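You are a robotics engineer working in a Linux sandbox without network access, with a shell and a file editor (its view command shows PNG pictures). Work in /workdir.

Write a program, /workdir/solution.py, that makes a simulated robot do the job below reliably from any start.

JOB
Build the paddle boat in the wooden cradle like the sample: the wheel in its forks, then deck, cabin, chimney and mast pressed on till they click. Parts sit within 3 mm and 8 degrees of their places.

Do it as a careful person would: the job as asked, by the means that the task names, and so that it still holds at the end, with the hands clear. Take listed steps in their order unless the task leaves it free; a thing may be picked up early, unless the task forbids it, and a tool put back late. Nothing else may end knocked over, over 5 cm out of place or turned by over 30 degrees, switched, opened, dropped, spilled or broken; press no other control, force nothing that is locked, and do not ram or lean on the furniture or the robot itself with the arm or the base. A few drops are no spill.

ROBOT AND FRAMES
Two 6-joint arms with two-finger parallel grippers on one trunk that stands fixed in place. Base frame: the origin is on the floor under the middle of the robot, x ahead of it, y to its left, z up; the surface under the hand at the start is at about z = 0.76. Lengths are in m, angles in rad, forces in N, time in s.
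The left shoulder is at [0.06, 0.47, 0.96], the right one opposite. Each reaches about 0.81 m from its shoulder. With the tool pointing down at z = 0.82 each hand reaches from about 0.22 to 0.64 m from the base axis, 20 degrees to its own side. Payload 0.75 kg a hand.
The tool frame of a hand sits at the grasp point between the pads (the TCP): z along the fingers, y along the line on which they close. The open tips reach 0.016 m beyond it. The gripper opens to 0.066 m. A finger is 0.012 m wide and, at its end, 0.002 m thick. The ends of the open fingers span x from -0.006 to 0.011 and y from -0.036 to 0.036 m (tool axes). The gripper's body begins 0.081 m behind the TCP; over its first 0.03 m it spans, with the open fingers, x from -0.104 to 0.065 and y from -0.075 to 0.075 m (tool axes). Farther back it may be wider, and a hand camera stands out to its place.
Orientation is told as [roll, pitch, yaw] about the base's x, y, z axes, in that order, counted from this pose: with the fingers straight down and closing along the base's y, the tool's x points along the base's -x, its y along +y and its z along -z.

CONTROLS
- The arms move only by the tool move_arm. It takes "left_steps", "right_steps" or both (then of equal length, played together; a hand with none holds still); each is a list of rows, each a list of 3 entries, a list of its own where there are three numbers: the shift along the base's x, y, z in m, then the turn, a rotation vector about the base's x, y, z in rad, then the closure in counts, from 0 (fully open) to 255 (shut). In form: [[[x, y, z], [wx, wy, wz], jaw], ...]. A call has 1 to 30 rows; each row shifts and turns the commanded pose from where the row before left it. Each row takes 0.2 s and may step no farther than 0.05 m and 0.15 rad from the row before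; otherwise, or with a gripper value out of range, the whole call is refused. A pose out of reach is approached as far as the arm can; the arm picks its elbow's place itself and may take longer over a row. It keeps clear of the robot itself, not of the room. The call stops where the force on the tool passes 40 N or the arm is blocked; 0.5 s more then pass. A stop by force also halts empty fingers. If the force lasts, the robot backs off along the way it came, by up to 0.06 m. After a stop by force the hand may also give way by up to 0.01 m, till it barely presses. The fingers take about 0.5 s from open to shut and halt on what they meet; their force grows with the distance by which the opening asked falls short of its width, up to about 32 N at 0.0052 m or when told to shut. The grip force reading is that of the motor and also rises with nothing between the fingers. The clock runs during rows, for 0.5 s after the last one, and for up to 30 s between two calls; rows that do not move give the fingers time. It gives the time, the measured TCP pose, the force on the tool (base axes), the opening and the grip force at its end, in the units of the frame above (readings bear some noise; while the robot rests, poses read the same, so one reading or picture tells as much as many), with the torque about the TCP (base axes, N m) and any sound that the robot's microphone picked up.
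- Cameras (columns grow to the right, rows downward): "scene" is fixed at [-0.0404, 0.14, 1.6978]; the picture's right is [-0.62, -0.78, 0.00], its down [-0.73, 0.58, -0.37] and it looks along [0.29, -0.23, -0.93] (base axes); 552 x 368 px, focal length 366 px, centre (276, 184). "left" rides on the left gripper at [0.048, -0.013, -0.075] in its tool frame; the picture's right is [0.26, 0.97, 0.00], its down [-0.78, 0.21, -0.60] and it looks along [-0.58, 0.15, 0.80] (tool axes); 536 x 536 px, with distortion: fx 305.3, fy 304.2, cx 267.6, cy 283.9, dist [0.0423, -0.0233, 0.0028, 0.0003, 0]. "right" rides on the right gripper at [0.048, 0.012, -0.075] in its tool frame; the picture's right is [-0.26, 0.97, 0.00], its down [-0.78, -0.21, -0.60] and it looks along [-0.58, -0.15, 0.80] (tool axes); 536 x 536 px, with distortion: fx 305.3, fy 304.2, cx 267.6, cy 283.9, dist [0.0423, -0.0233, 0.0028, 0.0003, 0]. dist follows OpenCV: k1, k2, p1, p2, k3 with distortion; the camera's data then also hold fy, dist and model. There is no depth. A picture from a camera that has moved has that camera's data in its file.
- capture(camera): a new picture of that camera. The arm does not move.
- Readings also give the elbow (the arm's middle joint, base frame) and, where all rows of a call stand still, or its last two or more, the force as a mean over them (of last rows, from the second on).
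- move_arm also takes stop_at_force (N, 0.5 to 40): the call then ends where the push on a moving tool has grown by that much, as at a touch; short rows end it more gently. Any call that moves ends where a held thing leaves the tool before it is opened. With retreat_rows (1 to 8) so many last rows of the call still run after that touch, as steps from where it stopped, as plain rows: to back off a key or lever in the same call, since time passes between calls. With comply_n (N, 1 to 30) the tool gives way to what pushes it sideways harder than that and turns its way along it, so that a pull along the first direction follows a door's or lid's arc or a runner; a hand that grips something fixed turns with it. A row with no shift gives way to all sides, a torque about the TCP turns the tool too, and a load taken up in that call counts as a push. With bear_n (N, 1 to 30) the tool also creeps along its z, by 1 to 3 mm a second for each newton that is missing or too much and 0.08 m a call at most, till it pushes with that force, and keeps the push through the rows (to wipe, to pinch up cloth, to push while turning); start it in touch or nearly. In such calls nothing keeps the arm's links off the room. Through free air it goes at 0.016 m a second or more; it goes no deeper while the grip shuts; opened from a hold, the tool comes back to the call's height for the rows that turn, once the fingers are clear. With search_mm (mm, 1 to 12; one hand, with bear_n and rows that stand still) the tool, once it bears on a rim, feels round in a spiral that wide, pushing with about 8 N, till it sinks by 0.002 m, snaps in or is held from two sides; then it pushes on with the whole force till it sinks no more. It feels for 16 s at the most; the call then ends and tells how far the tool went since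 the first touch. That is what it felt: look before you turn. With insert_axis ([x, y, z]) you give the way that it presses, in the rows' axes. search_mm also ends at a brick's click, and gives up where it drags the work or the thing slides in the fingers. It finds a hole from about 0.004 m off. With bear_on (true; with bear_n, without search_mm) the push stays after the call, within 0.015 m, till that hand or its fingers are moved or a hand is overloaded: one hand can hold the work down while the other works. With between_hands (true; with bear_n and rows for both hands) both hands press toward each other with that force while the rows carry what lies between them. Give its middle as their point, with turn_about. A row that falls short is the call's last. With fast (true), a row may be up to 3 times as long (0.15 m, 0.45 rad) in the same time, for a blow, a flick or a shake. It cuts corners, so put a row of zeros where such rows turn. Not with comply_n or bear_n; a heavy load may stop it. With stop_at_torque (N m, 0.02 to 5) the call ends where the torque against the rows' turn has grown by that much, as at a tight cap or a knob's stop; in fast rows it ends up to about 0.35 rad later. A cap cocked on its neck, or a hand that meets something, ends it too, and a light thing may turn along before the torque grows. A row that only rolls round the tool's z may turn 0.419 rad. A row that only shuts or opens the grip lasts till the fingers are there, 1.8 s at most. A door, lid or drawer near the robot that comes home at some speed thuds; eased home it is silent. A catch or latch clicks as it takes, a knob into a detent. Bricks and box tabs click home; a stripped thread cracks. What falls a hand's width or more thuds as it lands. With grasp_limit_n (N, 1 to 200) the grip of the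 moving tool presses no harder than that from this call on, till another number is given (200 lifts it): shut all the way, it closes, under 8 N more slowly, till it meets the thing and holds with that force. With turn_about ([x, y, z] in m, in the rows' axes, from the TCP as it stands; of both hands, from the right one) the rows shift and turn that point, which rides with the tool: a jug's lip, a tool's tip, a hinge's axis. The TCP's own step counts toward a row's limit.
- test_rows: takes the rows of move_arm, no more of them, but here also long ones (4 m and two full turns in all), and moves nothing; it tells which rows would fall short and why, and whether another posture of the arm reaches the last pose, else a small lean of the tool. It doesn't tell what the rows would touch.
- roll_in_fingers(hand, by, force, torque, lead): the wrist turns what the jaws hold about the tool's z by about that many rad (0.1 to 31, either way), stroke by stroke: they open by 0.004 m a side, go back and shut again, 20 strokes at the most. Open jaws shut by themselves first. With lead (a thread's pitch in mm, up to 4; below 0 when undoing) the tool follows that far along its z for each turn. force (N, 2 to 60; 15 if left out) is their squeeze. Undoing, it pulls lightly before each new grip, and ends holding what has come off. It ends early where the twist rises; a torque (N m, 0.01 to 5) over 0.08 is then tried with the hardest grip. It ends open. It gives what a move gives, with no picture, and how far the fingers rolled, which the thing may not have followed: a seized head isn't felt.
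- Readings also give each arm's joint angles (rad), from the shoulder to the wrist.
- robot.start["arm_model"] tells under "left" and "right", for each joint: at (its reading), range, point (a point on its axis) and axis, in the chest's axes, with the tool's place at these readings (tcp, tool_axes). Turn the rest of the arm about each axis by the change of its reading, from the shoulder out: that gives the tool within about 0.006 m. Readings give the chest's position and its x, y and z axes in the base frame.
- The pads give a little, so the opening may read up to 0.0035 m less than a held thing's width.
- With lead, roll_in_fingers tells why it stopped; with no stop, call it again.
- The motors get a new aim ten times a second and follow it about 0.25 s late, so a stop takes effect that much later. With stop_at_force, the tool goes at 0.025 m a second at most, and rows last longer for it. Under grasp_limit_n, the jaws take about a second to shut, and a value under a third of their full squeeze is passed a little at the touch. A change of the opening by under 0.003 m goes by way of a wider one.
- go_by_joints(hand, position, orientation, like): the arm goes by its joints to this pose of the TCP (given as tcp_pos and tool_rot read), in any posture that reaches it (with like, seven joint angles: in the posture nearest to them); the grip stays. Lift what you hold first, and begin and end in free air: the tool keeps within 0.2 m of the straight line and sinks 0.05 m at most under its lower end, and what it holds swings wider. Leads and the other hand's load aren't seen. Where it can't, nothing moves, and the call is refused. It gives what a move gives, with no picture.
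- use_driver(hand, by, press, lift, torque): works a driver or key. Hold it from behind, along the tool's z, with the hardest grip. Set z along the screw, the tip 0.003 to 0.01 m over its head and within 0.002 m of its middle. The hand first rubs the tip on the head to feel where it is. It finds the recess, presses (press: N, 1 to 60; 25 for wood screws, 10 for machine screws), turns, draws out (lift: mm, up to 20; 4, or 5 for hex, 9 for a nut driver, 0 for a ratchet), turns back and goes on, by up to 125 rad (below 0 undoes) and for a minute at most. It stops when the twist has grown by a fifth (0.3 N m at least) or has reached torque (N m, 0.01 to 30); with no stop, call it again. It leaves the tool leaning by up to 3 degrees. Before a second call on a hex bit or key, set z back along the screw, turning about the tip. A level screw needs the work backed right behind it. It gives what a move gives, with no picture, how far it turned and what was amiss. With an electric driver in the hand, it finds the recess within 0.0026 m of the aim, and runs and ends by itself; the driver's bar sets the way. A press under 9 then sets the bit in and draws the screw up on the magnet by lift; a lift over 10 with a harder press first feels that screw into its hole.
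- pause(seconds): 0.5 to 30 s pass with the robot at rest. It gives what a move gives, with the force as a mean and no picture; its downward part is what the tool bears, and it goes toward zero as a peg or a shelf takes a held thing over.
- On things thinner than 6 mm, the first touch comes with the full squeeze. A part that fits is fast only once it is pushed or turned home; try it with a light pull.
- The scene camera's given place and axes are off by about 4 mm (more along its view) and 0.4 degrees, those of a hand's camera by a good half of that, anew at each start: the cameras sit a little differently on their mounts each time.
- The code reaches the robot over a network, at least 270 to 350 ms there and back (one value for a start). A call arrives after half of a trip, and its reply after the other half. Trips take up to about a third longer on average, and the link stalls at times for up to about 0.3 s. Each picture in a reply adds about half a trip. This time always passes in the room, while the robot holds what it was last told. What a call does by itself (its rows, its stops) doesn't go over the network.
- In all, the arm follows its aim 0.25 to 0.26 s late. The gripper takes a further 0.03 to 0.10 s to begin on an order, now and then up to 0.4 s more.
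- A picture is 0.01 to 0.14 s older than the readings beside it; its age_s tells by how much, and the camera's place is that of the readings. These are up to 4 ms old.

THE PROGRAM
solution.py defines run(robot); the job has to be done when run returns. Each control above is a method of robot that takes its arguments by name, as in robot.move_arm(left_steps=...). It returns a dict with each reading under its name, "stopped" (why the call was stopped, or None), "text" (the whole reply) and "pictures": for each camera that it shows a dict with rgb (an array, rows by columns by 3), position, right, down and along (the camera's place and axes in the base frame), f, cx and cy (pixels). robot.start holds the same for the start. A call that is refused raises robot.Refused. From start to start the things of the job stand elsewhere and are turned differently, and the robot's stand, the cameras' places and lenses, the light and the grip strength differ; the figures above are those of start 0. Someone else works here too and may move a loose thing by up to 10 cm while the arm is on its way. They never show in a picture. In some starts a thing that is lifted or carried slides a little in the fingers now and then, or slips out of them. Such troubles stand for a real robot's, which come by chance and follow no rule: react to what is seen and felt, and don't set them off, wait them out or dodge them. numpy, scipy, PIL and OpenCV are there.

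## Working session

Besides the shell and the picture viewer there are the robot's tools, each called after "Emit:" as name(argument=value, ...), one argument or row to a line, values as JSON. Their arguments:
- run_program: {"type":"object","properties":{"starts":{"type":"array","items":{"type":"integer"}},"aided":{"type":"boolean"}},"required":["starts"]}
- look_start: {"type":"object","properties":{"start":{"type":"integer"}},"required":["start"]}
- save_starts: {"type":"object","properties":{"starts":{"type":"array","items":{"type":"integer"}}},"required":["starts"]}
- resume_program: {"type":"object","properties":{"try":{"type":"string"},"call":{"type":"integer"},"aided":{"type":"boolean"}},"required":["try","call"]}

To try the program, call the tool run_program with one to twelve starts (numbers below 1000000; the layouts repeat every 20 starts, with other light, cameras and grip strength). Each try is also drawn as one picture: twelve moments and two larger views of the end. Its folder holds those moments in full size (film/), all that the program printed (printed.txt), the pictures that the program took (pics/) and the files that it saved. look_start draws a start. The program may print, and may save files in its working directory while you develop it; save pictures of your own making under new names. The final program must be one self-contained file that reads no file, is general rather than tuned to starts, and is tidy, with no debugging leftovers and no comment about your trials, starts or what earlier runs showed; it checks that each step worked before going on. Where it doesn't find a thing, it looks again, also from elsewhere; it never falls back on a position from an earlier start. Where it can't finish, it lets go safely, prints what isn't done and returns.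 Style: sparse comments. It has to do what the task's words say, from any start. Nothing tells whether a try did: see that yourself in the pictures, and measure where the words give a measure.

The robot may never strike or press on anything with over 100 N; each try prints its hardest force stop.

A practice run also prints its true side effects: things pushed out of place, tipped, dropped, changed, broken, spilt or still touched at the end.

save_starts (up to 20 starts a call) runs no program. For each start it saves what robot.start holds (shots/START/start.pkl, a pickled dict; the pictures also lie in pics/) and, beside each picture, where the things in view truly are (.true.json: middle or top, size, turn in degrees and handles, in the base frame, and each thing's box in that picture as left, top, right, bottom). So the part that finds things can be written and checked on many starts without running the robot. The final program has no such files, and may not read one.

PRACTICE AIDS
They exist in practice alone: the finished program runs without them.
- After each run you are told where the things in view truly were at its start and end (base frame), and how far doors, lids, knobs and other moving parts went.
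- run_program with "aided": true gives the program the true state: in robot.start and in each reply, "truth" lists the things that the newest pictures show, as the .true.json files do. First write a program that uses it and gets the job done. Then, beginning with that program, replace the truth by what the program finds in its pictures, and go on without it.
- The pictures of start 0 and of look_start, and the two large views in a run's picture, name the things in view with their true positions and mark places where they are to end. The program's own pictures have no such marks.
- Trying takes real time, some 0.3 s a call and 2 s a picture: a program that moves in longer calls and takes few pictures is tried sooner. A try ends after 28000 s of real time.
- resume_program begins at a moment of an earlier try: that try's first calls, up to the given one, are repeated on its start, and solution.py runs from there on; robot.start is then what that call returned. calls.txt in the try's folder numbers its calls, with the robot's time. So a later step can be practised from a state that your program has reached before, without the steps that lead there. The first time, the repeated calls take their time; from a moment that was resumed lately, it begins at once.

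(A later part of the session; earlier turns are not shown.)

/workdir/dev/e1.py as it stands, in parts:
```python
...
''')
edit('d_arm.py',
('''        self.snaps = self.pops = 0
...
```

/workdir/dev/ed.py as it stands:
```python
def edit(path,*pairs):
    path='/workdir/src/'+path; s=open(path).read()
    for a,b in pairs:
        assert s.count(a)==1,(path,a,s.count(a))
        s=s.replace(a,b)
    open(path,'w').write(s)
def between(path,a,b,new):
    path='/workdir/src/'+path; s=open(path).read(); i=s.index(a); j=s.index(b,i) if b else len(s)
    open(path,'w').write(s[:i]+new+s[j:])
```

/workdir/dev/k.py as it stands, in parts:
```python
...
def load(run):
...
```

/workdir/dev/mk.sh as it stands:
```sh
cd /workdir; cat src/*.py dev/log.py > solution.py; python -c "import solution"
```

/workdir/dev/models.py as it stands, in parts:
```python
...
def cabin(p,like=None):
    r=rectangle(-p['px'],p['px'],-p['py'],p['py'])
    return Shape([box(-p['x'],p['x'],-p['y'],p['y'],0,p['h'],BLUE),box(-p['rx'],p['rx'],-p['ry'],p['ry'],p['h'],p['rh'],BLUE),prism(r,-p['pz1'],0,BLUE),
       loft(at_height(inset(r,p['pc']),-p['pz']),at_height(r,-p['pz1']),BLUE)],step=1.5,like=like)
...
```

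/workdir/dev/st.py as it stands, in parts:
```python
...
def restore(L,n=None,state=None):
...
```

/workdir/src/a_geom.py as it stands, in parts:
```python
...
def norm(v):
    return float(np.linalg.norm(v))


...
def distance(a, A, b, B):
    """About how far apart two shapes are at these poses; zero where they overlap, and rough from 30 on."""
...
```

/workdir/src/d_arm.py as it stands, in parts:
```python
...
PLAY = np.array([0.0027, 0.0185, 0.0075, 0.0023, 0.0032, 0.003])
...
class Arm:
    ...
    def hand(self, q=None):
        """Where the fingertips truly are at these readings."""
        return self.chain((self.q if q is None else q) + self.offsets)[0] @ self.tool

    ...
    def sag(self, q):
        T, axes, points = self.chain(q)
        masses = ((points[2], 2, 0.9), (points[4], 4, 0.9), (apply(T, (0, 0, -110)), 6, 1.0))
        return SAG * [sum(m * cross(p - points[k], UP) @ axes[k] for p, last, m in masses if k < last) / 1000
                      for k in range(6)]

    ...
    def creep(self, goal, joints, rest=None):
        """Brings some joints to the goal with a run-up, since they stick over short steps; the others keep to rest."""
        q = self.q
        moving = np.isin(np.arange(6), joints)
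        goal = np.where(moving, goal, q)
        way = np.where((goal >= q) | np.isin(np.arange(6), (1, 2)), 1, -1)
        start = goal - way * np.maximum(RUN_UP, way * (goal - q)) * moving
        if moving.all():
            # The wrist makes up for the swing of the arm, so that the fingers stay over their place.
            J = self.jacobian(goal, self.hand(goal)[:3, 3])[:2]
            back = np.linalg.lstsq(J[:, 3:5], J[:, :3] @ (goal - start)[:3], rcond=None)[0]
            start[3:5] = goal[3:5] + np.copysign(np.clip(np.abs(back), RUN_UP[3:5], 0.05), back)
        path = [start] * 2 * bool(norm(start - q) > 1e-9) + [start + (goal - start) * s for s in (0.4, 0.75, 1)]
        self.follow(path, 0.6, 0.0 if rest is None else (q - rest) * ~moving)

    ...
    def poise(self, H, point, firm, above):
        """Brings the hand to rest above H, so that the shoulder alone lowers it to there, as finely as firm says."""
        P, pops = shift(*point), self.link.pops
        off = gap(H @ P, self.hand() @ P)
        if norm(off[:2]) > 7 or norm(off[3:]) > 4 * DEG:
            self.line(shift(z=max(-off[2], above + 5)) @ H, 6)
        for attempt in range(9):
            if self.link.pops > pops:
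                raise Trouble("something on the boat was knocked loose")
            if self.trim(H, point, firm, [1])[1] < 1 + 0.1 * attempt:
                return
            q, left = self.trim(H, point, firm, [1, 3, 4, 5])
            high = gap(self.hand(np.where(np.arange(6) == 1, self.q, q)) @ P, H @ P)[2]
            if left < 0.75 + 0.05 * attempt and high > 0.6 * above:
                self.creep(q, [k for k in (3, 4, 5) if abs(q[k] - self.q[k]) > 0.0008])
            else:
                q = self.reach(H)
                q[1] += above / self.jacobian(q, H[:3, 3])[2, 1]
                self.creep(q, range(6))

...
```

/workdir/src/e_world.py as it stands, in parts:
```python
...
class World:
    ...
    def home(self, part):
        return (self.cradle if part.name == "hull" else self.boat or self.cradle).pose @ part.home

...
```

```bash
cd /workdir/dev; cat > runup2.py <<'E'
from st import *
import sys
np.set_printoptions(precision=1,suppress=True,linewidth=220)
d=glob.glob('/workdir/runs/'+sys.argv[1])[0]
L=pickle.load(open(d+'/log.pkl','rb'))
job=None; state=None
for n in L['notes']:
    if n['kind']=='state': state=n
    if n['kind']=='send' and n['held'] in(sys.argv[2],) and state and state['things']['cabin'][2]:
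        if job is None: job=restore(L,state=state)
        a=job.arms[n['side']=='right']; W=job.world
        for k_,v in state['arms'][a.side].items():
            if k_!='held': setattr(a,k_,v)
        if a.grip is None: continue
        part=next(p for p in W.parts if p.name==n['held'])
        P=lambda q:((a.hand(q)@a.grip)-W.home(part))[:3,3]
        if norm(P(n['q']))>45: continue
        aim=n['aims'][0]; q=aim-a.sag(n['q0']); q=np.where(abs(q-n['q0'])>PLAY,q-PLAY*np.sign(q-n['q0']),n['q0'])
        g=[distance(part.shape,a.hand(q+(n['q']-q)*s)@a.grip,W.cabin.shape,W.home(W.cabin)) for s in (0,.3,.6,1)]
        print(n['at'],state['n'],n['side'],len(n['aims']),'from',P(n['q0']),'via',P(q),'to',P(n['q']),'dq',(q-n['q'])*1000,'gap',np.array(g),L['log'][n['at']-1][2][a.side+'_force'])
E
python runup2.py 073_start9111 chimney; python runup2.py 073_start9110 chimney; sed -n '/chimney left/,/!!/p' ../runs/073_start9111/dbg.txt | head -30
```

```text
242 76 left 15 from [-65.2 -88.   -1.4] via [-66.6 -85.7  13. ] to [-3.   1.8 21. ] dq [ 215.3   88.8 -126.2   -3.5    7.5 1087.7] gap [30.  19.2  1.4  9.4] [0.5, 0.3, 3.8]
247 78 left 6 from [-2.4  3.  19.1] via [-1.3  4.  19.1] to [ 4.  -4.  19.5] dq [ -0.1  -1.    4.1  -8.   34.4 -16.6] gap [11.4  9.1  6.8  3.5] [-5.0, 6.7, -1.0]
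250 80 left 6 from [ 3.4 -3.5 20.5] via [ 5.8 -3.6 20.5] to [ 4.2 -4.  21.6] dq [ 0.5  0.7  3.1 -8.  -8.8  9.2] gap [3.9 3.8 3.8 3.7] [-2.7, 3.1, -1.4]
251 80 left 6 from [ 4.2 -4.  21.6] via [ 6.1 -3.8 21.6] to [ 3.  -5.3 21.5] dq [ -0.5  -0.6   0.6 -14.7  -5.3  17.1] gap [3.6 3.3 3.  2.6] [1.0, -0.6, -0.5]
252 80 left 6 from [ 3.  -5.3 21.5] via [ 3.1 -6.8 21.5] to [ 2.9 -3.6 22.2] dq [  1.1   0.7   1.3   7.6 -12.4 -13.4] gap [1.2 2.1 3.  4.2] [-2.5, 3.7, -1.8]
255 82 left 6 from [ 3.1 -4.4 21.1] via [ 3.1 -6.9 21.1] to [ 3.7 -4.1 21.7] dq [ -0.2  -0.3   2.5  11.5 -10.6  13.5] gap [0.9 1.7 2.4 3.4] [0.6, -0.2, -1.4]
256 82 left 6 from [ 3.7 -4.1 21.7] via [ 6.4 -4.1 21.6] to [ 2.5 -4.4 21.8] dq [  0.1   0.6  -0.7 -14.6  -9.5 -15.2] gap [3.6 3.4 3.3 3.3] [-4.4, 2.9, -1.6]
257 82 left 6 from [ 2.5 -4.4 21.8] via [ 1.6 -5.3 21.8] to [ 4.9 -4.5 22.6] dq [-0.6 -0.7  4.4 14.7  0.8 10.7] gap [2.4 2.7 2.7 3. ] [0.1, -0.6, -1.5]
258 82 left 6 from [ 4.9 -4.5 22.6] via [ 6.6 -4.3 22.6] to [ 4.3 -3.2 23.1] dq [  0.9   0.3   1.2  -6.  -12.   -4.2] gap [3.3 3.6 3.9 4.2] [0.4, 1.3, -1.4]
259 82 left 6 from [ 4.3 -3.2 23.1] via [ 4.9 -2.6 23.1] to [ 3.6 -4.2 23.7] dq [-0.8  0.6  1.1 -8.1 -0.8  5.4] gap [4.9 4.4 3.9 3.3] [-5.3, 5.4, -2.8]
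262 84 left 6 from [ 3.6 -4.9 22.2] via [ 3.2 -2.9 22.3] to [ 4.  -7.6 23.1] dq [  0.   -0.5   3.9 -12.7  10.4  17.4] gap [4.5 3.1 1.8 0. ] [1.2, -1.8, 0.1]
263 84 left 6 from [ 4.  -7.6 23.1] via [ 3.7 -9.6 23.1] to [ 4.4 -6.4 23.2] dq [ 1.6  0.9 -1.2  9.  -6.2 -8.4] gap [0. 0. 0. 1.] [-4.0, 5.0, -2.0]
264 84 left 6 from [ 4.4 -6.4 23.2] via [ 6.9 -6.6 23.2] to [ 5.5 -6.8 24.4] dq [  0.3  -0.4   5.   -5.9 -10.8 -14.4] gap [1.  0.9 0.8 0.7] [-0.4, 0.5, -0.9]
265 84 left 6 from [ 5.5 -6.8 24.4] via [ 7.  -6.8 24.3] to [ 4.3 -8.  25.9] dq [ -0.   -0.1   5.9 -12.8 -13.7  13.7] gap [0.8 0.4 0.  0. ] [-4.2, 4.1, -0.9]
266 84 left 6 from [ 4.3 -8.  25.9] via [  4.4 -10.2  25.9] to [ 5.3 -7.9 26.5] dq [  1.2   0.5   1.3   8.1  -6.3 -11.5] gap [0. 0. 0. 0.] [-0.8, 1.7, -1.8]
267 84 left 6 from [ 5.3 -7.9 26.5] via [ 6.  -8.7 26.5] to [ 5.9 -7.9 26.6] dq [ 0.1  0.9 -0.9  1.8 -1.9  9. ] gap [0. 0. 0. 0.] [2.5, -3.2, -0.6]
268 84 left 6 from [ 5.9 -7.9 26.6] via [ 7.5 -7.3 26.6] to [ 5.3 -6.9 26.6] dq [ 0.  -0.9  1.4 -6.3 -9.2  8.5] gap [0.3 0.4 0.4 0.5] [1.9, -2.6, -0.8]
269 84 left 6 from [ 5.3 -6.9 26.6] via [ 7.5 -7.3 26.6] to [ 4.  -6.3 27.2] dq [ -0.2  -0.1   2.2  -8.5 -16.7  14.4] gap [0.3 0.4 0.7 1.1] [-1.7, 3.0, -1.6]
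270 84 left 6 from [ 4.  -6.3 27.2] via [ 4.4 -4.  27.2] to [ 3.6 -7.2 28.2] dq [  0.6   1.    1.9 -14.3   4.1  -9.4] gap [3.4 2.4 1.5 0.2] [-3.9, 4.9, -1.1]
273 86 left 6 from [ 3.9 -6.2 29. ] via [ 12.  -14.   40.9] to [10.4 -8.9 25.8] dq [ -4.6  -5.4 -46.6  20.4  54.4   8.3] gap [5.3 1.  1.4 0. ] [6.1, -3.2, 20.0]
274 86 left 6 from [10.4 -8.9 25.8] via [10.4 -8.9 25.8] to [ 4.6 -6.8 26.3] dq [ -0.5   2.1  -1.  -11.6 -23.4  13.3] gap [0.  0.  0.  0.7] [0.7, 0.7, 2.4]
275 86 left 6 from [ 4.6 -6.8 26.3] via [ 2.2 -6.5 26.3] to [ 4.7 -6.7 26.1] dq [ -0.2  -0.9   0.8   8.2   7.4 -12.4] gap [1.  0.9 0.8 0.8] [1.6, -1.1, 5.1]
276 86 left 6 from [ 4.7 -6.7 26.1] via [ 2.1 -6.5 26.1] to [ 4.7 -6.8 26. ] dq [-0.3 -0.  -0.4  8.3  9.4  3.4] gap [1.  0.9 0.9 0.7] [3.8, -4.1, 8.1]
277 86 left 6 from [ 4.7 -6.8 26. ] via [ 2.1 -6.4 26. ] to [ 4.7 -6.5 26.1] dq [ 0.2  0.4 -0.2  8.4  8.  -8.3] gap [1.  1.  1.  0.9] [-0.9, 0.5, 4.4]
278 86 left 6 from [ 4.7 -6.5 26.1] via [ 2.1 -6.5 26.1] to [ 4.3 -6.2 26. ] dq [ -0.6  -0.3   0.3   9.8   5.7 -13.6] gap [1.  1.1 1.1 1.2] [-0.1, 1.0, 3.4]
279 86 left 6 from [ 4.3 -6.2 26. ] via [ 2.  -6.5 26.1] to [ 4.6 -6.4 26.1] dq [ 0.5  0.7 -1.   7.7  8.4  1.8] gap [1.  1.  1.  1.1] [-4.0, 5.3, 3.1]
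280 86 left 6 from [ 4.6 -6.4 26.1] via [ 2.1 -6.5 26.1] to [ 6.2 -6.6 26.1] dq [-0.5 -0.6  0.8 14.5 11.7 -0.5] gap [1.  1.  0.9 0.9] [1.4, -2.1, 6.7]
281 86 left 6 from [ 6.2 -6.6 26.1] via [ 8.5 -6.8 26.1] to [ 6.3 -6.9 26.2] dq [-2.7 -0.1  0.4 -1.7 -6.6 -2.2] gap [0.5 0.7 0.7 0.6] [1.2, 1.0, 5.0]
282 86 left 7 from [ 6.3 -6.9 26.2] via [ 2.7 -3.2  8.9] to [ 0.1  3.  -8.1] dq [  5.  -37.5  -0.6   1.   -0.7  -3.4] gap [4.5 6.  7.  9.1] [-1.1, 4.8, 4.5]
283 86 left 3 from [ 0.1  3.  -8.1] via [ 0.1  3.  -8.1] to [-0.3  3.3 -8.6] dq [ 0.6 -0.4 -1.2 -1.7  0.3 -0.5] gap [9.1 9.2 9.3 9.4] [-6.4, 7.3, 4.9]
284 86 left 3 from [-0.3  3.3 -8.6] via [-0.3  3.3 -8.6] to [-0.3  3.  -8.9] dq [-0.4 -1.1  0.9  0.   0.3 -0.4] gap [9.4 9.3 9.2 9.1] [3.2, -2.6, 11.2]
285 86 left 3 from [-0.3  3.  -8.9] via [ -1.5   4.2 -10.5] to [ -0.8   4.4 -11.1] dq [ 0.5 -3.1  3.1  2.1 -1.1 -0.6] gap [10.2 10.3 10.3 10.3] [-1.2, 3.5, 11.7]
286 86 left 3 from [ -0.8   4.4 -11.1] via [ -3.1   6.8 -15.5] to [ -1.8   5.5 -14.5] dq [ 1.3  1.9  1.1 -2.7  4.8  1.8] gap [12.2 11.9 11.7 11.3] [3.3, -1.8, 13.4]
289 88 left 5 from [ -2.2   6.  -14.4] via [-1.7  5.7 -4.4] to [-3.3  7.4 17.5] dq [  0.8  30.8  28.4  -0.6 -74.7  -3.1] gap [11.1 11.4 12.3 14.3] [-1.1, 0.9, -5.9]
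334 99 left 40 from [   2.9 -153.6   35. ] via [   3.3 -154.1   57.4] to [-1.2  1.6 18.6] dq [  267.1   185.4  -429.6  -184.7    14.2 -3338.4] gap [70.7 30.   0.   9.2] [1.6, -0.9, 3.7]
338 101 left 4 from [-2.3  1.1 20. ] via [-0.6 -0.9 20.4] to [ 2.3 -3.  21.4] dq [ 0.9 -1.   4.5 -1.5  8.  -9. ] gap [6.7 6.1 5.5 4.7] [-2.4, 2.8, -0.9]
339 101 left 6 from [ 2.3 -3.  21.4] via [ 1.1 -1.2 21.1] to [ 3.1 -4.6 22.5] dq [ 0.1  1.1  1.2 -9.6 12.6 11.2] gap [6.3 5.4 4.4 3. ] [-3.0, 3.0, -1.8]
340 101 left 6 from [ 3.1 -4.6 22.5] via [ 4.3 -5.4 22.7] to [ 3.7 -5.1 23.7] dq [-0.9  0.4  4.1  2.6 -9.2  9.9] gap [2.2 2.3 2.3 2.4] [-0.4, -0.1, -1.7]
341 101 left 6 from [ 3.7 -5.1 23.7] via [ 4.5 -5.7 23.8] to [ 3.9 -5.4 24. ] dq [ 0.2  0.5  0.1 -1.  -3.  14.4] gap [1.9 2.  2.  2.1] [2.8, -3.3, -2.2]
342 101 left 6 from [ 3.9 -5.4 24. ] via [ 4.4 -5.8 24.1] to [ 2.4 -4.8 23.9] dq [  0.4  -0.5   0.8  -2.3 -10.8  -0.7] gap [1.8 2.  2.5 2.9] [0.2, 1.6, -1.9]
345 103 left 2 from [ 3.5 -4.9 24.6] via [ 0.  -0.8 24.8] to [ 0.9 -1.9 25.1] dq [-1.6 -4.1  8.4  3.1 -5.4 -5. ] gap [6.6 6.3 5.9 5.6] [-8.9, 8.5, -0.1]
346 103 left 6 from [ 0.9 -1.9 25.1] via [ 1.9 -0.4 24.8] to [ 4.2 -5.2 25.6] dq [ -0.4  -0.6   1.5 -12.1  18.1  26.6] gap [6.8 5.6 4.1 2.1] [2.0, -2.2, -0.3]
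347 103 left 6 from [ 4.2 -5.2 25.6] via [ 3.5 -6.3 25.9] to [ 5.4 -5.2 25.6] dq [ 0.5  0.8 -1.6  9.1  6.2 13.5] gap [1.3 1.4 1.7 2.1] [5.0, -4.8, -0.8]
348 103 left 6 from [ 5.4 -5.2 25.6] via [ 6.6 -6.1 25.7] to [ 4.  -4.8 25.6] dq [  0.    0.6  -0.8  -2.8 -11.1  -6. ] gap [1.4 1.7 2.  2.5] [2.0, -2.7, -2.1]
349 103 left 6 from [ 4.  -4.8 25.6] via [ 1.6 -5.  25.8] to [ 4.8 -5.1 25.6] dq [  0.9  -0.3   0.3   7.   10.7 -12. ] gap [2.4 2.4 2.3 2.3] [5.4, -4.8, 0.1]
352 105 left 6 from [ 4.4 -4.8 24.6] via [ 20.3 -12.8  44.1] to [ 2.3 -1.4 10.9] dq [  8.6 -27.7 -80.5 -47.8  52.1  15.1] gap [8.2 2.6 1.3 6.8] [-1.7, 1.4, 1.6]
353 105 left 6 from [ 2.3 -1.4 10.9] via [ 4.6 -1.5 10.9] to [ 2.5 -2.  11. ] dq [  0.8  -0.6   0.8 -10.7  -7.9  16. ] gap [6.9 6.8 6.6 6.2] [3.8, -4.2, -1.3]
354 105 left 6 from [ 2.5 -2.  11. ] via [ 4.6 -1.5 10.9] to [ 2.2 -1.8 11.1] dq [ 0.4  0.3 -0.1 -9.8 -8.2  2.9] gap [6.9 6.9 6.7 6.4] [1.7, -1.9, -1.5]
357 107 left 7 from [ 1.7 -1.9 12. ] via [ 0.9 -1.3  9. ] to [-0.3 -0.4 -0.4] dq [  0.4 -20.8  -1.1  -3.5   9.   23.3] gap [6.4 6.7 6.5 6.8] [-2.3, 1.6, 5.7]
194 66 left 16 from [-64.1 -35.6  -4. ] via [-65.7 -32.9  13.5] to [ 5.8  0.1 24.4] dq [ 139.3  -19.9   75.1   17.4  -41.7 1165.9] gap [30.  17.1  0.   7.8] [-7.7, 9.9, 0.7]
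199 68 left 3 from [ 6.8 -1.2 24.3] via [ 3.3 -0.8 24.4] to [-2.6 -2.2 24.4] dq [-17.5 -11.8  20.   14.1 -33.2 -16.1] gap [6.8 6.4 5.8 5.1] [-8.7, 11.1, 0.0]
200 68 left 6 from [-2.6 -2.2 24.4] via [-2.6 -2.2 24.4] to [ 1.  -3.8 24.5] dq [ 0.5 -0.5  1.5  7.1 12.5 -8. ] gap [5.1 4.8 4.2 3.7] [-6.0, 6.7, -2.1]
201 68 left 6 from [ 1.  -3.8 24.5] via [-0.3 -4.  24.5] to [ 4.4 -4.9 24.7] dq [ -0.2   1.4  -2.   14.6  17.3 -10.8] gap [3.4 3.3 3.1 2.6] [2.6, -3.4, 1.1]
202 68 left 6 from [ 4.4 -4.9 24.7] via [ 6.2 -5.  24.8] to [ 3.1 -3.4 24.5] dq [  0.4   0.7  -1.8  -7.2 -11.  -19.3] gap [2.6 3.  3.5 4.2] [-1.3, 3.3, -1.7]
203 68 left 6 from [ 3.1 -3.4 24.5] via [ 3.2 -1.2 24.7] to [ 3.4 -5.2 24.4] dq [-0.1 -0.4  0.8 -9.9 12.9  9. ] gap [6.3 5.1 4.  2.5] [-1.0, 1.3, -1.1]
204 68 left 6 from [ 3.4 -5.2 24.4] via [ 4.3 -6.3 24.4] to [ 1.9 -4.2 25. ] dq [  0.2  -0.2   2.2  -3.5 -16.3  15.3] gap [1.2 1.9 2.6 3.4] [-5.4, 6.0, -1.1]
205 68 left 6 from [ 1.9 -4.2 25. ] via [-0.2 -4.1 25. ] to [ 2.5 -5.3 25.2] dq [ 0.1 -0.4  1.6  6.2  9.3 -6. ] gap [3.4 3.1 2.8 2.4] [-2.8, 4.9, -1.1]
206 68 left 6 from [ 2.5 -5.3 25.2] via [ 2.7 -7.9 25.1] to [ 2.7 -5.2 25.9] dq [  0.9   1.1   0.5   5.3 -10.1 -13.5] gap [0.  0.7 1.5 2.4] [-1.9, 2.2, -0.8]
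207 68 left 6 from [ 2.7 -5.2 25.9] via [ 1.3 -6.2 25.8] to [ 4.4 -4.7 26.2] dq [-0.7  0.9 -0.8 16.5  3.3  6.6] gap [1.4 1.9 2.3 2.9] [0.3, -0.5, -0.1]
208 68 left 6 from [ 4.4 -4.7 26.2] via [ 6.4 -5.3 26.2] to [ 4.1 -4.9 25.1] dq [ 0.3 -2.6  1.1 -7.5 -7.4 10.9] gap [2.4 2.5 2.6 2.7] [-1.0, 0.9, -1.3]
211 70 left 6 from [ 4.6 -5.8 24.5] via [ 6.3 -7.8 37.9] to [ 1.7 -3.8 10.4] dq [  8.  -29.3 -43.5 -22.4  53.7  13.6] gap [5.2 0.9 2.2 4.1] [0.7, -2.1, 3.9]
212 70 left 6 from [ 1.7 -3.8 10.4] via [ 1.3 -5.6 10.3] to [ 1.1 -2.1  9.2] dq [ 0.6 -0.4 -3.8  7.5 -6.3 -9. ] gap [2.4 3.4 4.4 5.7] [-0.3, 0.0, -1.0]
215 72 left 6 from [ 0.6 -1.6  9.8] via [ 1.1 -0.9  9.8] to [ 0.1 -2.9  9.7] dq [ 0.3  0.9 -1.4 -9.7  5.7 13.5] gap [6.8 6.2 5.6 4.8] [-0.1, -0.7, -0.2]
216 72 left 6 from [ 0.1 -2.9  9.7] via [ 1.2 -0.9  9.9] to [ 0.5 -4.   9.4] dq [ -0.9   0.4  -1.9  -8.7  11.3 -11. ] gap [6.8 5.9 5.  3.8] [4.6, -5.7, 0.5]
219 74 left 6 from [ 0.9 -2.4 10.5] via [ 2.6 -2.3 34.6] to [-0.6 -1.5 14.5] dq [ 10.5 -21.  -33.3 -32.7  49.8  10.6] gap [5.3 5.5 5.6 6.3] [1.8, -2.1, 4.8]
220 74 left 6 from [-0.6 -1.5 14.5] via [-1.7 -1.7 14.5] to [ 1.2 -0.7 13.9] dq [-0.5 -1.5  0.2 14.3  5.   6.8] gap [6.2 6.4 6.7 7.1] [-2.7, 3.6, -1.0]
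221 74 left 6 from [ 1.2 -0.7 13.9] via [ 1.6  1.2 13.9] to [ 1.  -2.8 14.3] dq [  0.9   0.1   1.7 -16.2   9.   21.1] gap [9.  7.8 6.7 5.1] [-2.2, 1.9, -0.3]
222 74 left 6 from [ 1.  -2.8 14.3] via [ 1.3 -5.3 14.3] to [ 3.1 -2.1 14.6] dq [ -0.6   0.    0.7  17.4  -7.1 -18. ] gap [2.8 3.8 4.7 6. ] [-1.6, 3.6, -1.0]
223 74 left 6 from [ 3.1 -2.1 14.6] via [ 4.7 -2.7 14.7] to [ 1.1 -3.  15.2] dq [  0.   -0.5   3.3 -14.2 -13.3  12.8] gap [5.3 5.2 5.2 5. ] [-4.8, 4.9, -2.8]
224 74 left 6 from [ 1.1 -3.  15.2] via [ 0.1 -3.8 15.2] to [ 3.5 -2.9 15.5] dq [  0.4   1.5  -1.9  14.3   8.3 -11.4] gap [4.1 4.4 4.8 5.1] [1.6, -1.4, -0.2]
225 74 left 6 from [ 3.5 -2.9 15.5] via [ 4.9 -2.9 15.6] to [ 2.3 -3.  15.4] dq [  0.7  -0.8   0.9 -11.4  -7.4   1.1] gap [5.  5.  5.1 5.1] [0.1, 0.4, -2.1]
226 74 left 6 from [ 2.3 -3.  15.4] via [ 3.2 -4.2 15.4] to [ 1.2 -2.7 14.8] dq [-0.4  0.7 -3.  -2.5 -5.9  0.6] gap [4.  4.4 4.8 5.2] [6.6, -7.8, 0.1]
229 76 left 6 from [ 1.3 -3.3 13.2] via [ 1.1 -2.  31.3] to [-0.1 -1.3 13. ] dq [ -8.8 -26.5 -18.2  17.6  35.1 -14.8] gap [5.6 5.7 5.7 5.7] [-0.4, 1.0, 4.1]
230 76 left 6 from [-0.1 -1.3 13. ] via [-1.5 -1.1 13. ] to [ 1.8 -1.1 12.7] dq [ 0.3  0.5 -1.7 11.3 10.9 -9.6] gap [6.  5.8 5.9 6.1] [-1.9, 1.7, -0.1]
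231 76 left 6 from [ 1.8 -1.1 12.7] via [ 2.   1.7 12.9] to [ 1.2 -0.6 13.1] dq [  0.4  -0.2   1.6 -10.1   3.4  -9.3] gap [8.7 8.  7.4 6.5] [-2.5, 2.9, -0.4]
232 76 left 6 from [ 1.2 -0.6 13.1] via [ 2.1  1.6 13.3] to [ 1.5 -2.3 13.7] dq [  0.6  -0.3   2.9 -14.1   7.8 -12. ] gap [8.6 7.5 6.4 4.9] [-1.6, 0.9, 0.3]
233 76 left 6 from [ 1.5 -2.3 13.7] via [ 1.5 -5.  13.6] to [ 2.9 -3.1 14.4] dq [ 1.3 -0.   2.8  7.2 -6.7  1.5] gap [2.4 3.  3.5 4.3] [-0.9, -0.1, -1.9]
234 76 left 6 from [ 2.9 -3.1 14.4] via [ 3.4 -3.8 14.4] to [ 2.5 -1.5 15.6] dq [  0.3   0.6   3.    2.3 -14.5  -0.6] gap [3.6 4.3 5.  5.8] [-5.6, 6.4, -2.1]
235 76 left 6 from [ 2.5 -1.5 15.6] via [ 2.5  1.1 15.8] to [ 5.1 -2.8 16.4] dq [ 2.1 -0.   3.3 -6.2 15.3 -1.9] gap [8.3 7.  5.9 4.5] [0.5, 1.0, 1.0]
236 76 left 6 from [ 5.1 -2.8 16.4] via [ 5.5 -2.8 16.5] to [ 5.1 -3.  16.5] dq [ 1.  -0.8  1.7 -4.2 -2.7  3.1] gap [4.6 4.5 4.5 4.4] [5.6, -5.9, -1.1]
237 76 left 6 from [ 5.1 -3.  16.5] via [ 5.6 -2.8 16.5] to [ 1.7 -2.  15.4] dq [  0.8   0.8  -5.3 -13.3  -5.9  16.7] gap [4.6 4.7 5.  5.4] [4.3, -5.4, -0.6]
238 76 left 7 from [ 1.7 -2.  15.4] via [ 0.5 -0.6  9.2] to [0.7 1.  4.7] dq [ 1.3 -8.5 -0.8  2.2  1.7 -7.1] gap [6.3 6.7 6.7 7. ] [-4.9, 5.3, 10.0]
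239 76 left 3 from [0.7 1.  4.7] via [0.2 0.1 4.7] to [0.7 0.4 4.2] dq [-0.3 -0.9 -0.   3.   1.  -6.8] gap [6.5 6.5 6.6 6.6] [3.6, -4.9, 2.2]
240 76 left 3 from [0.7 0.4 4.2] via [0.  0.3 3.9] to [-0.6  0.1  3.3] dq [ 1.1 -1.  -0.2 -5.  -0.  -2.7] gap [6.3 6.3 6.2 6.2] [-4.4, 3.6, 2.1]
241 76 left 3 from [-0.6  0.1  3.3] via [-1.9  1.8  0.1] to [-1.7  0.7  1.1] dq [-1.6  4.  -3.1  1.4  6.1 -2.8] gap [7.4 7.1 6.9 6.5] [-2.8, 2.9, 2.7]
242 76 left 3 from [-1.7  0.7  1.1] via [-3.2  2.6 -5.9] to [-1.1  1.3  0.1] dq [ 0.6 11.1  2.1  2.3 -0.9 -1.1] gap [7.5 7.2 7.  7. ] [-0.5, 1.0, 8.6]
[231/74] chimney left left True 0.0
[238/76]   at grip 0 [ 0.  -0.9  0.5 -0.   0.2 -0.1]
[242/77]   no watcher
[246/79]   watched [ 0.6  0.4 -0.8 -1.2 -0.2 11.9] 0.85
[246/79]   look 24.18
[249/81]   watched [ -0.8   0.2   1.1  -0.   -0.3 -11.9] 0.7
[249/81]   look 1.75
[254/83]   watched [-0.7 -0.   1.5  0.2  0.6 -0. ] 0.68
[254/83]   look 1.94
[261/85]   watched [ 1.   0.3 -0.8 -0.6  0.7 -0.1] 0.87
[261/85]   look 3.33
[272/87]   watched [ 0.6 -0.3 -0.   0.5  0.9  0. ] 0.82
[272/87]   look 6.36
[282/87]   down [-0.7  5.1 -7.5] [-1.1, 4.8, 4.5] 4
[283/87]   down [-1.1  5.4 -7.9] [-6.4, 7.3, 4.9] 8
[284/87]   down [-1.1  5.1 -8.2] [3.2, -2.6, 11.2] 12
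[285/87]   down [ -1.5   6.5 -10.4] [-1.2, 3.5, 11.7] 17
[286/87]   down [ -2.6   7.6 -13.8] [3.3, -1.8, 13.4] 23
[288/89] !! the chimney is not in the fingers as it was
```

```bash
cd /workdir; sed -n '/    def insert/,/    def is_in/p' src/g_job.py; grep -B12 -A8 "heard pop" runs/073_start9102/dbg.txt | cut -c1-130; cd dev; python runup2.py 073_start9116 chimney | cut -c1-170
```

```text
    def insert(self, arm, H, point, lead):
        """Lowers the held part into its place and presses it till it clicks.
        Tells whether it is home, and how far aside it came down."""
        world, part, link = self.world, arm.held, self.link
        entry, firm = ENTRY[part.name], fineness(*FINENESS[part.name])
        pegged = part in (world.cabin, world.chimney, world.mast)
        sounds, aimed = link.snaps + link.pops, shift(*lead) @ H
        path = [arm.trim(shift(z=entry + z) @ aimed, point, firm, [1])[0] for z in (4, 1, -1.5)]
        heights = np.linspace(entry - 3, -1, 2 + int(entry / 4))
        arm.lower(path + [arm.trim(shift(z=z) @ aimed, point, firm, [1, 3, 4, 5])[0] for z in heights])
        touch, aside = arm.q, (apply(arm.hand(), point) - apply(H, point)) * (1, 1, 0)
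        for force in FORCES:
            high = (apply(arm.hand(), point) - apply(H, point))[2]
            dbg("  down", np.round(apply(arm.hand(), point) - apply(H, point), 1), link.reading[arm.side + "_force"], force)
            if link.snaps + link.pops > sounds or (part.name not in TOPS and high < 2):
                return True, aside
            if force > 17 or high > 12 or (force > 8 and (high > INSIDE[part.name] or not pegged)):
                break
            if high > INSIDE[part.name]:
                touch = arm.steered(shift(z=high) @ H, point)
            arm.push(touch, point, force)
        return False, aside

    def is_in(self, arm, watcher):
[97/34]   down [ 1.4 -0.   0.4] [-1.9, 0.6, 2.8] 4
[102/36]   wheel sits [  -0.7    0.9   -1.6  136.1 -116.4   -0.2] 0.87 snaps 0 pops 0
[107/38] deck right right True 4.8
[114/40]   at grip 0 [ 0.3 -0.5  0.3 -0.1 -0.  -0. ]
[121/43]   look 8.38
[124/44]   look 3.32
[128/45]   look 2.24
[130/46]   look 0.93
[131/46]   down [ 0.4 -0.2  0.9] [-7.2, -9.2, 4.4] 4
[132/46]   down [ 0.3 -0.3  0.8] [4.7, 5.1, 2.6] 8
[133/46]   heard snap
[133/46]   down [ 0.3 -0.5  0.4] [3.6, 5.3, 5.0] 12
[134/46]   heard pop
[138/48]   seat [-0.2  0.1  0.8 -0.3  0.4  0.1] 0.78 680
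[138/48]   deck sits [-0.1  0.   0.6 -0.1 -0.6  0.1] 0.96 snaps 1 pops 1
[143/49]   fingertips on deck [ 0.4 -1.   1.7] 5.1
[144/49]   heard snap
[144/49]   thumb 4 [ 0.7 -0.9  1.3] 1.9
[150/51] cabin right right True 4.3
[157/53]   at grip 0 [ 0.1  1.4  0.1 -0.2 -0.2  0.4]
[162/55]   look 6.83
--
[269/86]   down [ 0.1 -0.8  0.6] [-13.2, 12.8, 1.8] 4
[276/88]   seat [-0.2  0.2  0.5 -0.2 -0.   0.3] 0.94 827
[276/88]   mast sits [-0.1 -0.   0.1  0.   0.1  0.1] 0.97 snaps 5 pops 1
[282/89]   fingertips on mast [-0.5  0.1  1.4] 3.9
[283/89]   thumb 4 [-0.8  0.6  1.2] 1.0
[284/89]   thumb 8 [-0.8  0.5  0.9] 11.2
[285/89]   thumb 12 [-1.1  0.7  0.5] 14.0
[290/90]   fingertips on chimney [-0.2 -0.1  2.2] 3.9
[291/90]   thumb 4 [-1.   1.3  1.9] 1.4
[292/90]   thumb 8 [-1.8  1.9  0.7] 3.8
[293/90]   thumb 12 [-2.   2.2  0.5] 9.2
[294/90]   thumb 17 [-1.8  2.1  0.4] 14.0
[295/90]   heard pop
[299/91]   fingertips on cabin [ 0.5 -0.2  3.6] 4.9
[300/91]   thumb 4 [-0.1 -0.4  3.5] 0.6
[301/91]   thumb 8 [-0.2 -0.3  3.4] 6.3
[302/91]   thumb 12 [-0.3 -0.1  3.4] 9.5
[303/91]   thumb 17 [-0.3  0.   3.6] 11.0
[304/91]   thumb 23 [-0.8  0.6  3.5] 12.0
[310/92]   fingertips on deck [ 0.1 -1.1  3.4] 6.0
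[311/92]   thumb 4 [-0.3 -0.9  3.3] 5.9
200 64 left 21 from [71.2 -1.  -8. ] via [69.3  0.6  7.2] to [-1.1  2.6 19.8] dq [-104.2  170.  -256.1   -2.4   64.7 1516.4] gap [30.  15.9 10.   9.9] [-3.3, 3.4, 2.9]
204 66 left 6 from [-1.2  2.  19.4] via [ 2.7 -3.8 31.3] to [ 5.  -4.5 15.5] dq [ -7.5 -23.7 -18.8  22.5  51.1 -20.9] gap [3.7 3.5 3.3 3.2] [1.8, -1.2, 4.7]
205 66 left 6 from [ 5.  -4.5 15.5] via [ 6.  -3.4 15.6] to [ 2.7 -2.5 15.7] dq [  0.6   0.8  -0.4 -10.2 -12.4   8.1] gap [4.2 4.5 4.7 5.1] [-1.6, 1.0, -2.5]
206 66 left 6 from [ 2.7 -2.5 15.7] via [ 2.7  0.2 15.7] to [ 3.1 -2.8 16.5] dq [-1.2 -0.4  3.8 -5.8  4.9  6.3] gap [7.7 6.8 5.9 4.7] [-4.4, 4.8, -2.2]
209 68 left 6 from [ 2.7 -2.6 16.9] via [ 2.6 -0.6 16.9] to [ 4.  -7.4 18. ] dq [ -0.8   0.4   3.3 -16.1  19.2  20.3] gap [7.  5.  3.1 0.5] [4.4, -3.9, -0.1]
210 68 left 6 from [ 4.  -7.4 18. ] via [ 3.6 -7.7 18. ] to [ 2.5 -4.3 18. ] dq [ -0.7   0.    0.1   9.2 -13.9 -11.4] gap [0.2 1.2 2.2 3.5] [-4.1, 3.8, -2.3]
211 68 left 6 from [ 2.5 -4.3 18. ] via [ 1.4 -5.4 18. ] to [ 2.2 -5.2 18.5] dq [ -3.    0.8   0.5  10.4   0.6 -19.2] gap [2.4 2.5 2.5 2.6] [-0.7, 0.4, -2.7]
212 68 left 6 from [ 2.2 -5.2 18.5] via [ 1.6 -5.8 18.5] to [ 2.7 -3.9 18.7] dq [ 0.2  0.6 -0.4  9.3 -2.4 17.6] gap [2.  2.6 3.1 3.8] [4.1, -3.9, -2.2]
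215 70 left 7 from [ 2.7 -4.1 18. ] via [ 0.8 -2.1  8.9] to [-1.  -1.1 -0.1] dq [ -2.2 -20.1   0.8   1.9   3.4 -10.7] gap [5.  5.2 5.3 4.9] [-5.3, 6.0, 3.2]
216 70 left 3 from [-1.  -1.1 -0.1] via [-1.  -1.1 -0.1] to [-1.1 -1.1 -0.1] dq [-0.2  0.2 -0.4 -0.   0.1 -0.2] gap [4.9 4.9 4.9 4.9] [-0.7, 1.0, -0.3]
217 70 left 3 from [-1.1 -1.1 -0.1] via [-1.2 -1.  -0.2] to [-1.3 -1.  -0.1] dq [-0.4  0.1  0.1  0.7 -0.7 -2.8] gap [5. 5. 5. 5.] [-3.9, 4.0, 1.6]
218 70 left 3 from [-1.3 -1.  -0.1] via [-2.8  0.6 -2.9] to [-1.4 -0.9 -0.4] dq [-0.   3.7  3.2  0.   1.1 -0. ] gap [6.3 6.  5.6 5.1] [-0.5, 1.7, 3.8]
219 70 left 3 from [-1.4 -0.9 -0.4] via [-4.7  2.6 -8. ] to [-2.  -1.6 -1.3] dq [-0.8 11.5  6.  -2.1  3.2  0.3] gap [7.9 6.8 5.8 4.5] [4.7, -5.6, 11.4]
```

```bash
cd /workdir/dev; python - <<'E'
from ed import *
edit('d_arm.py',
("RUN_UP[3:5], 0.05), back)","RUN_UP[3:5], 0.15), back)"),
("and high > 0.6 * above:","and 0.6 * above < high < 1.5 * above:"))
E
sh mk.sh
```

```text
(no output)
```

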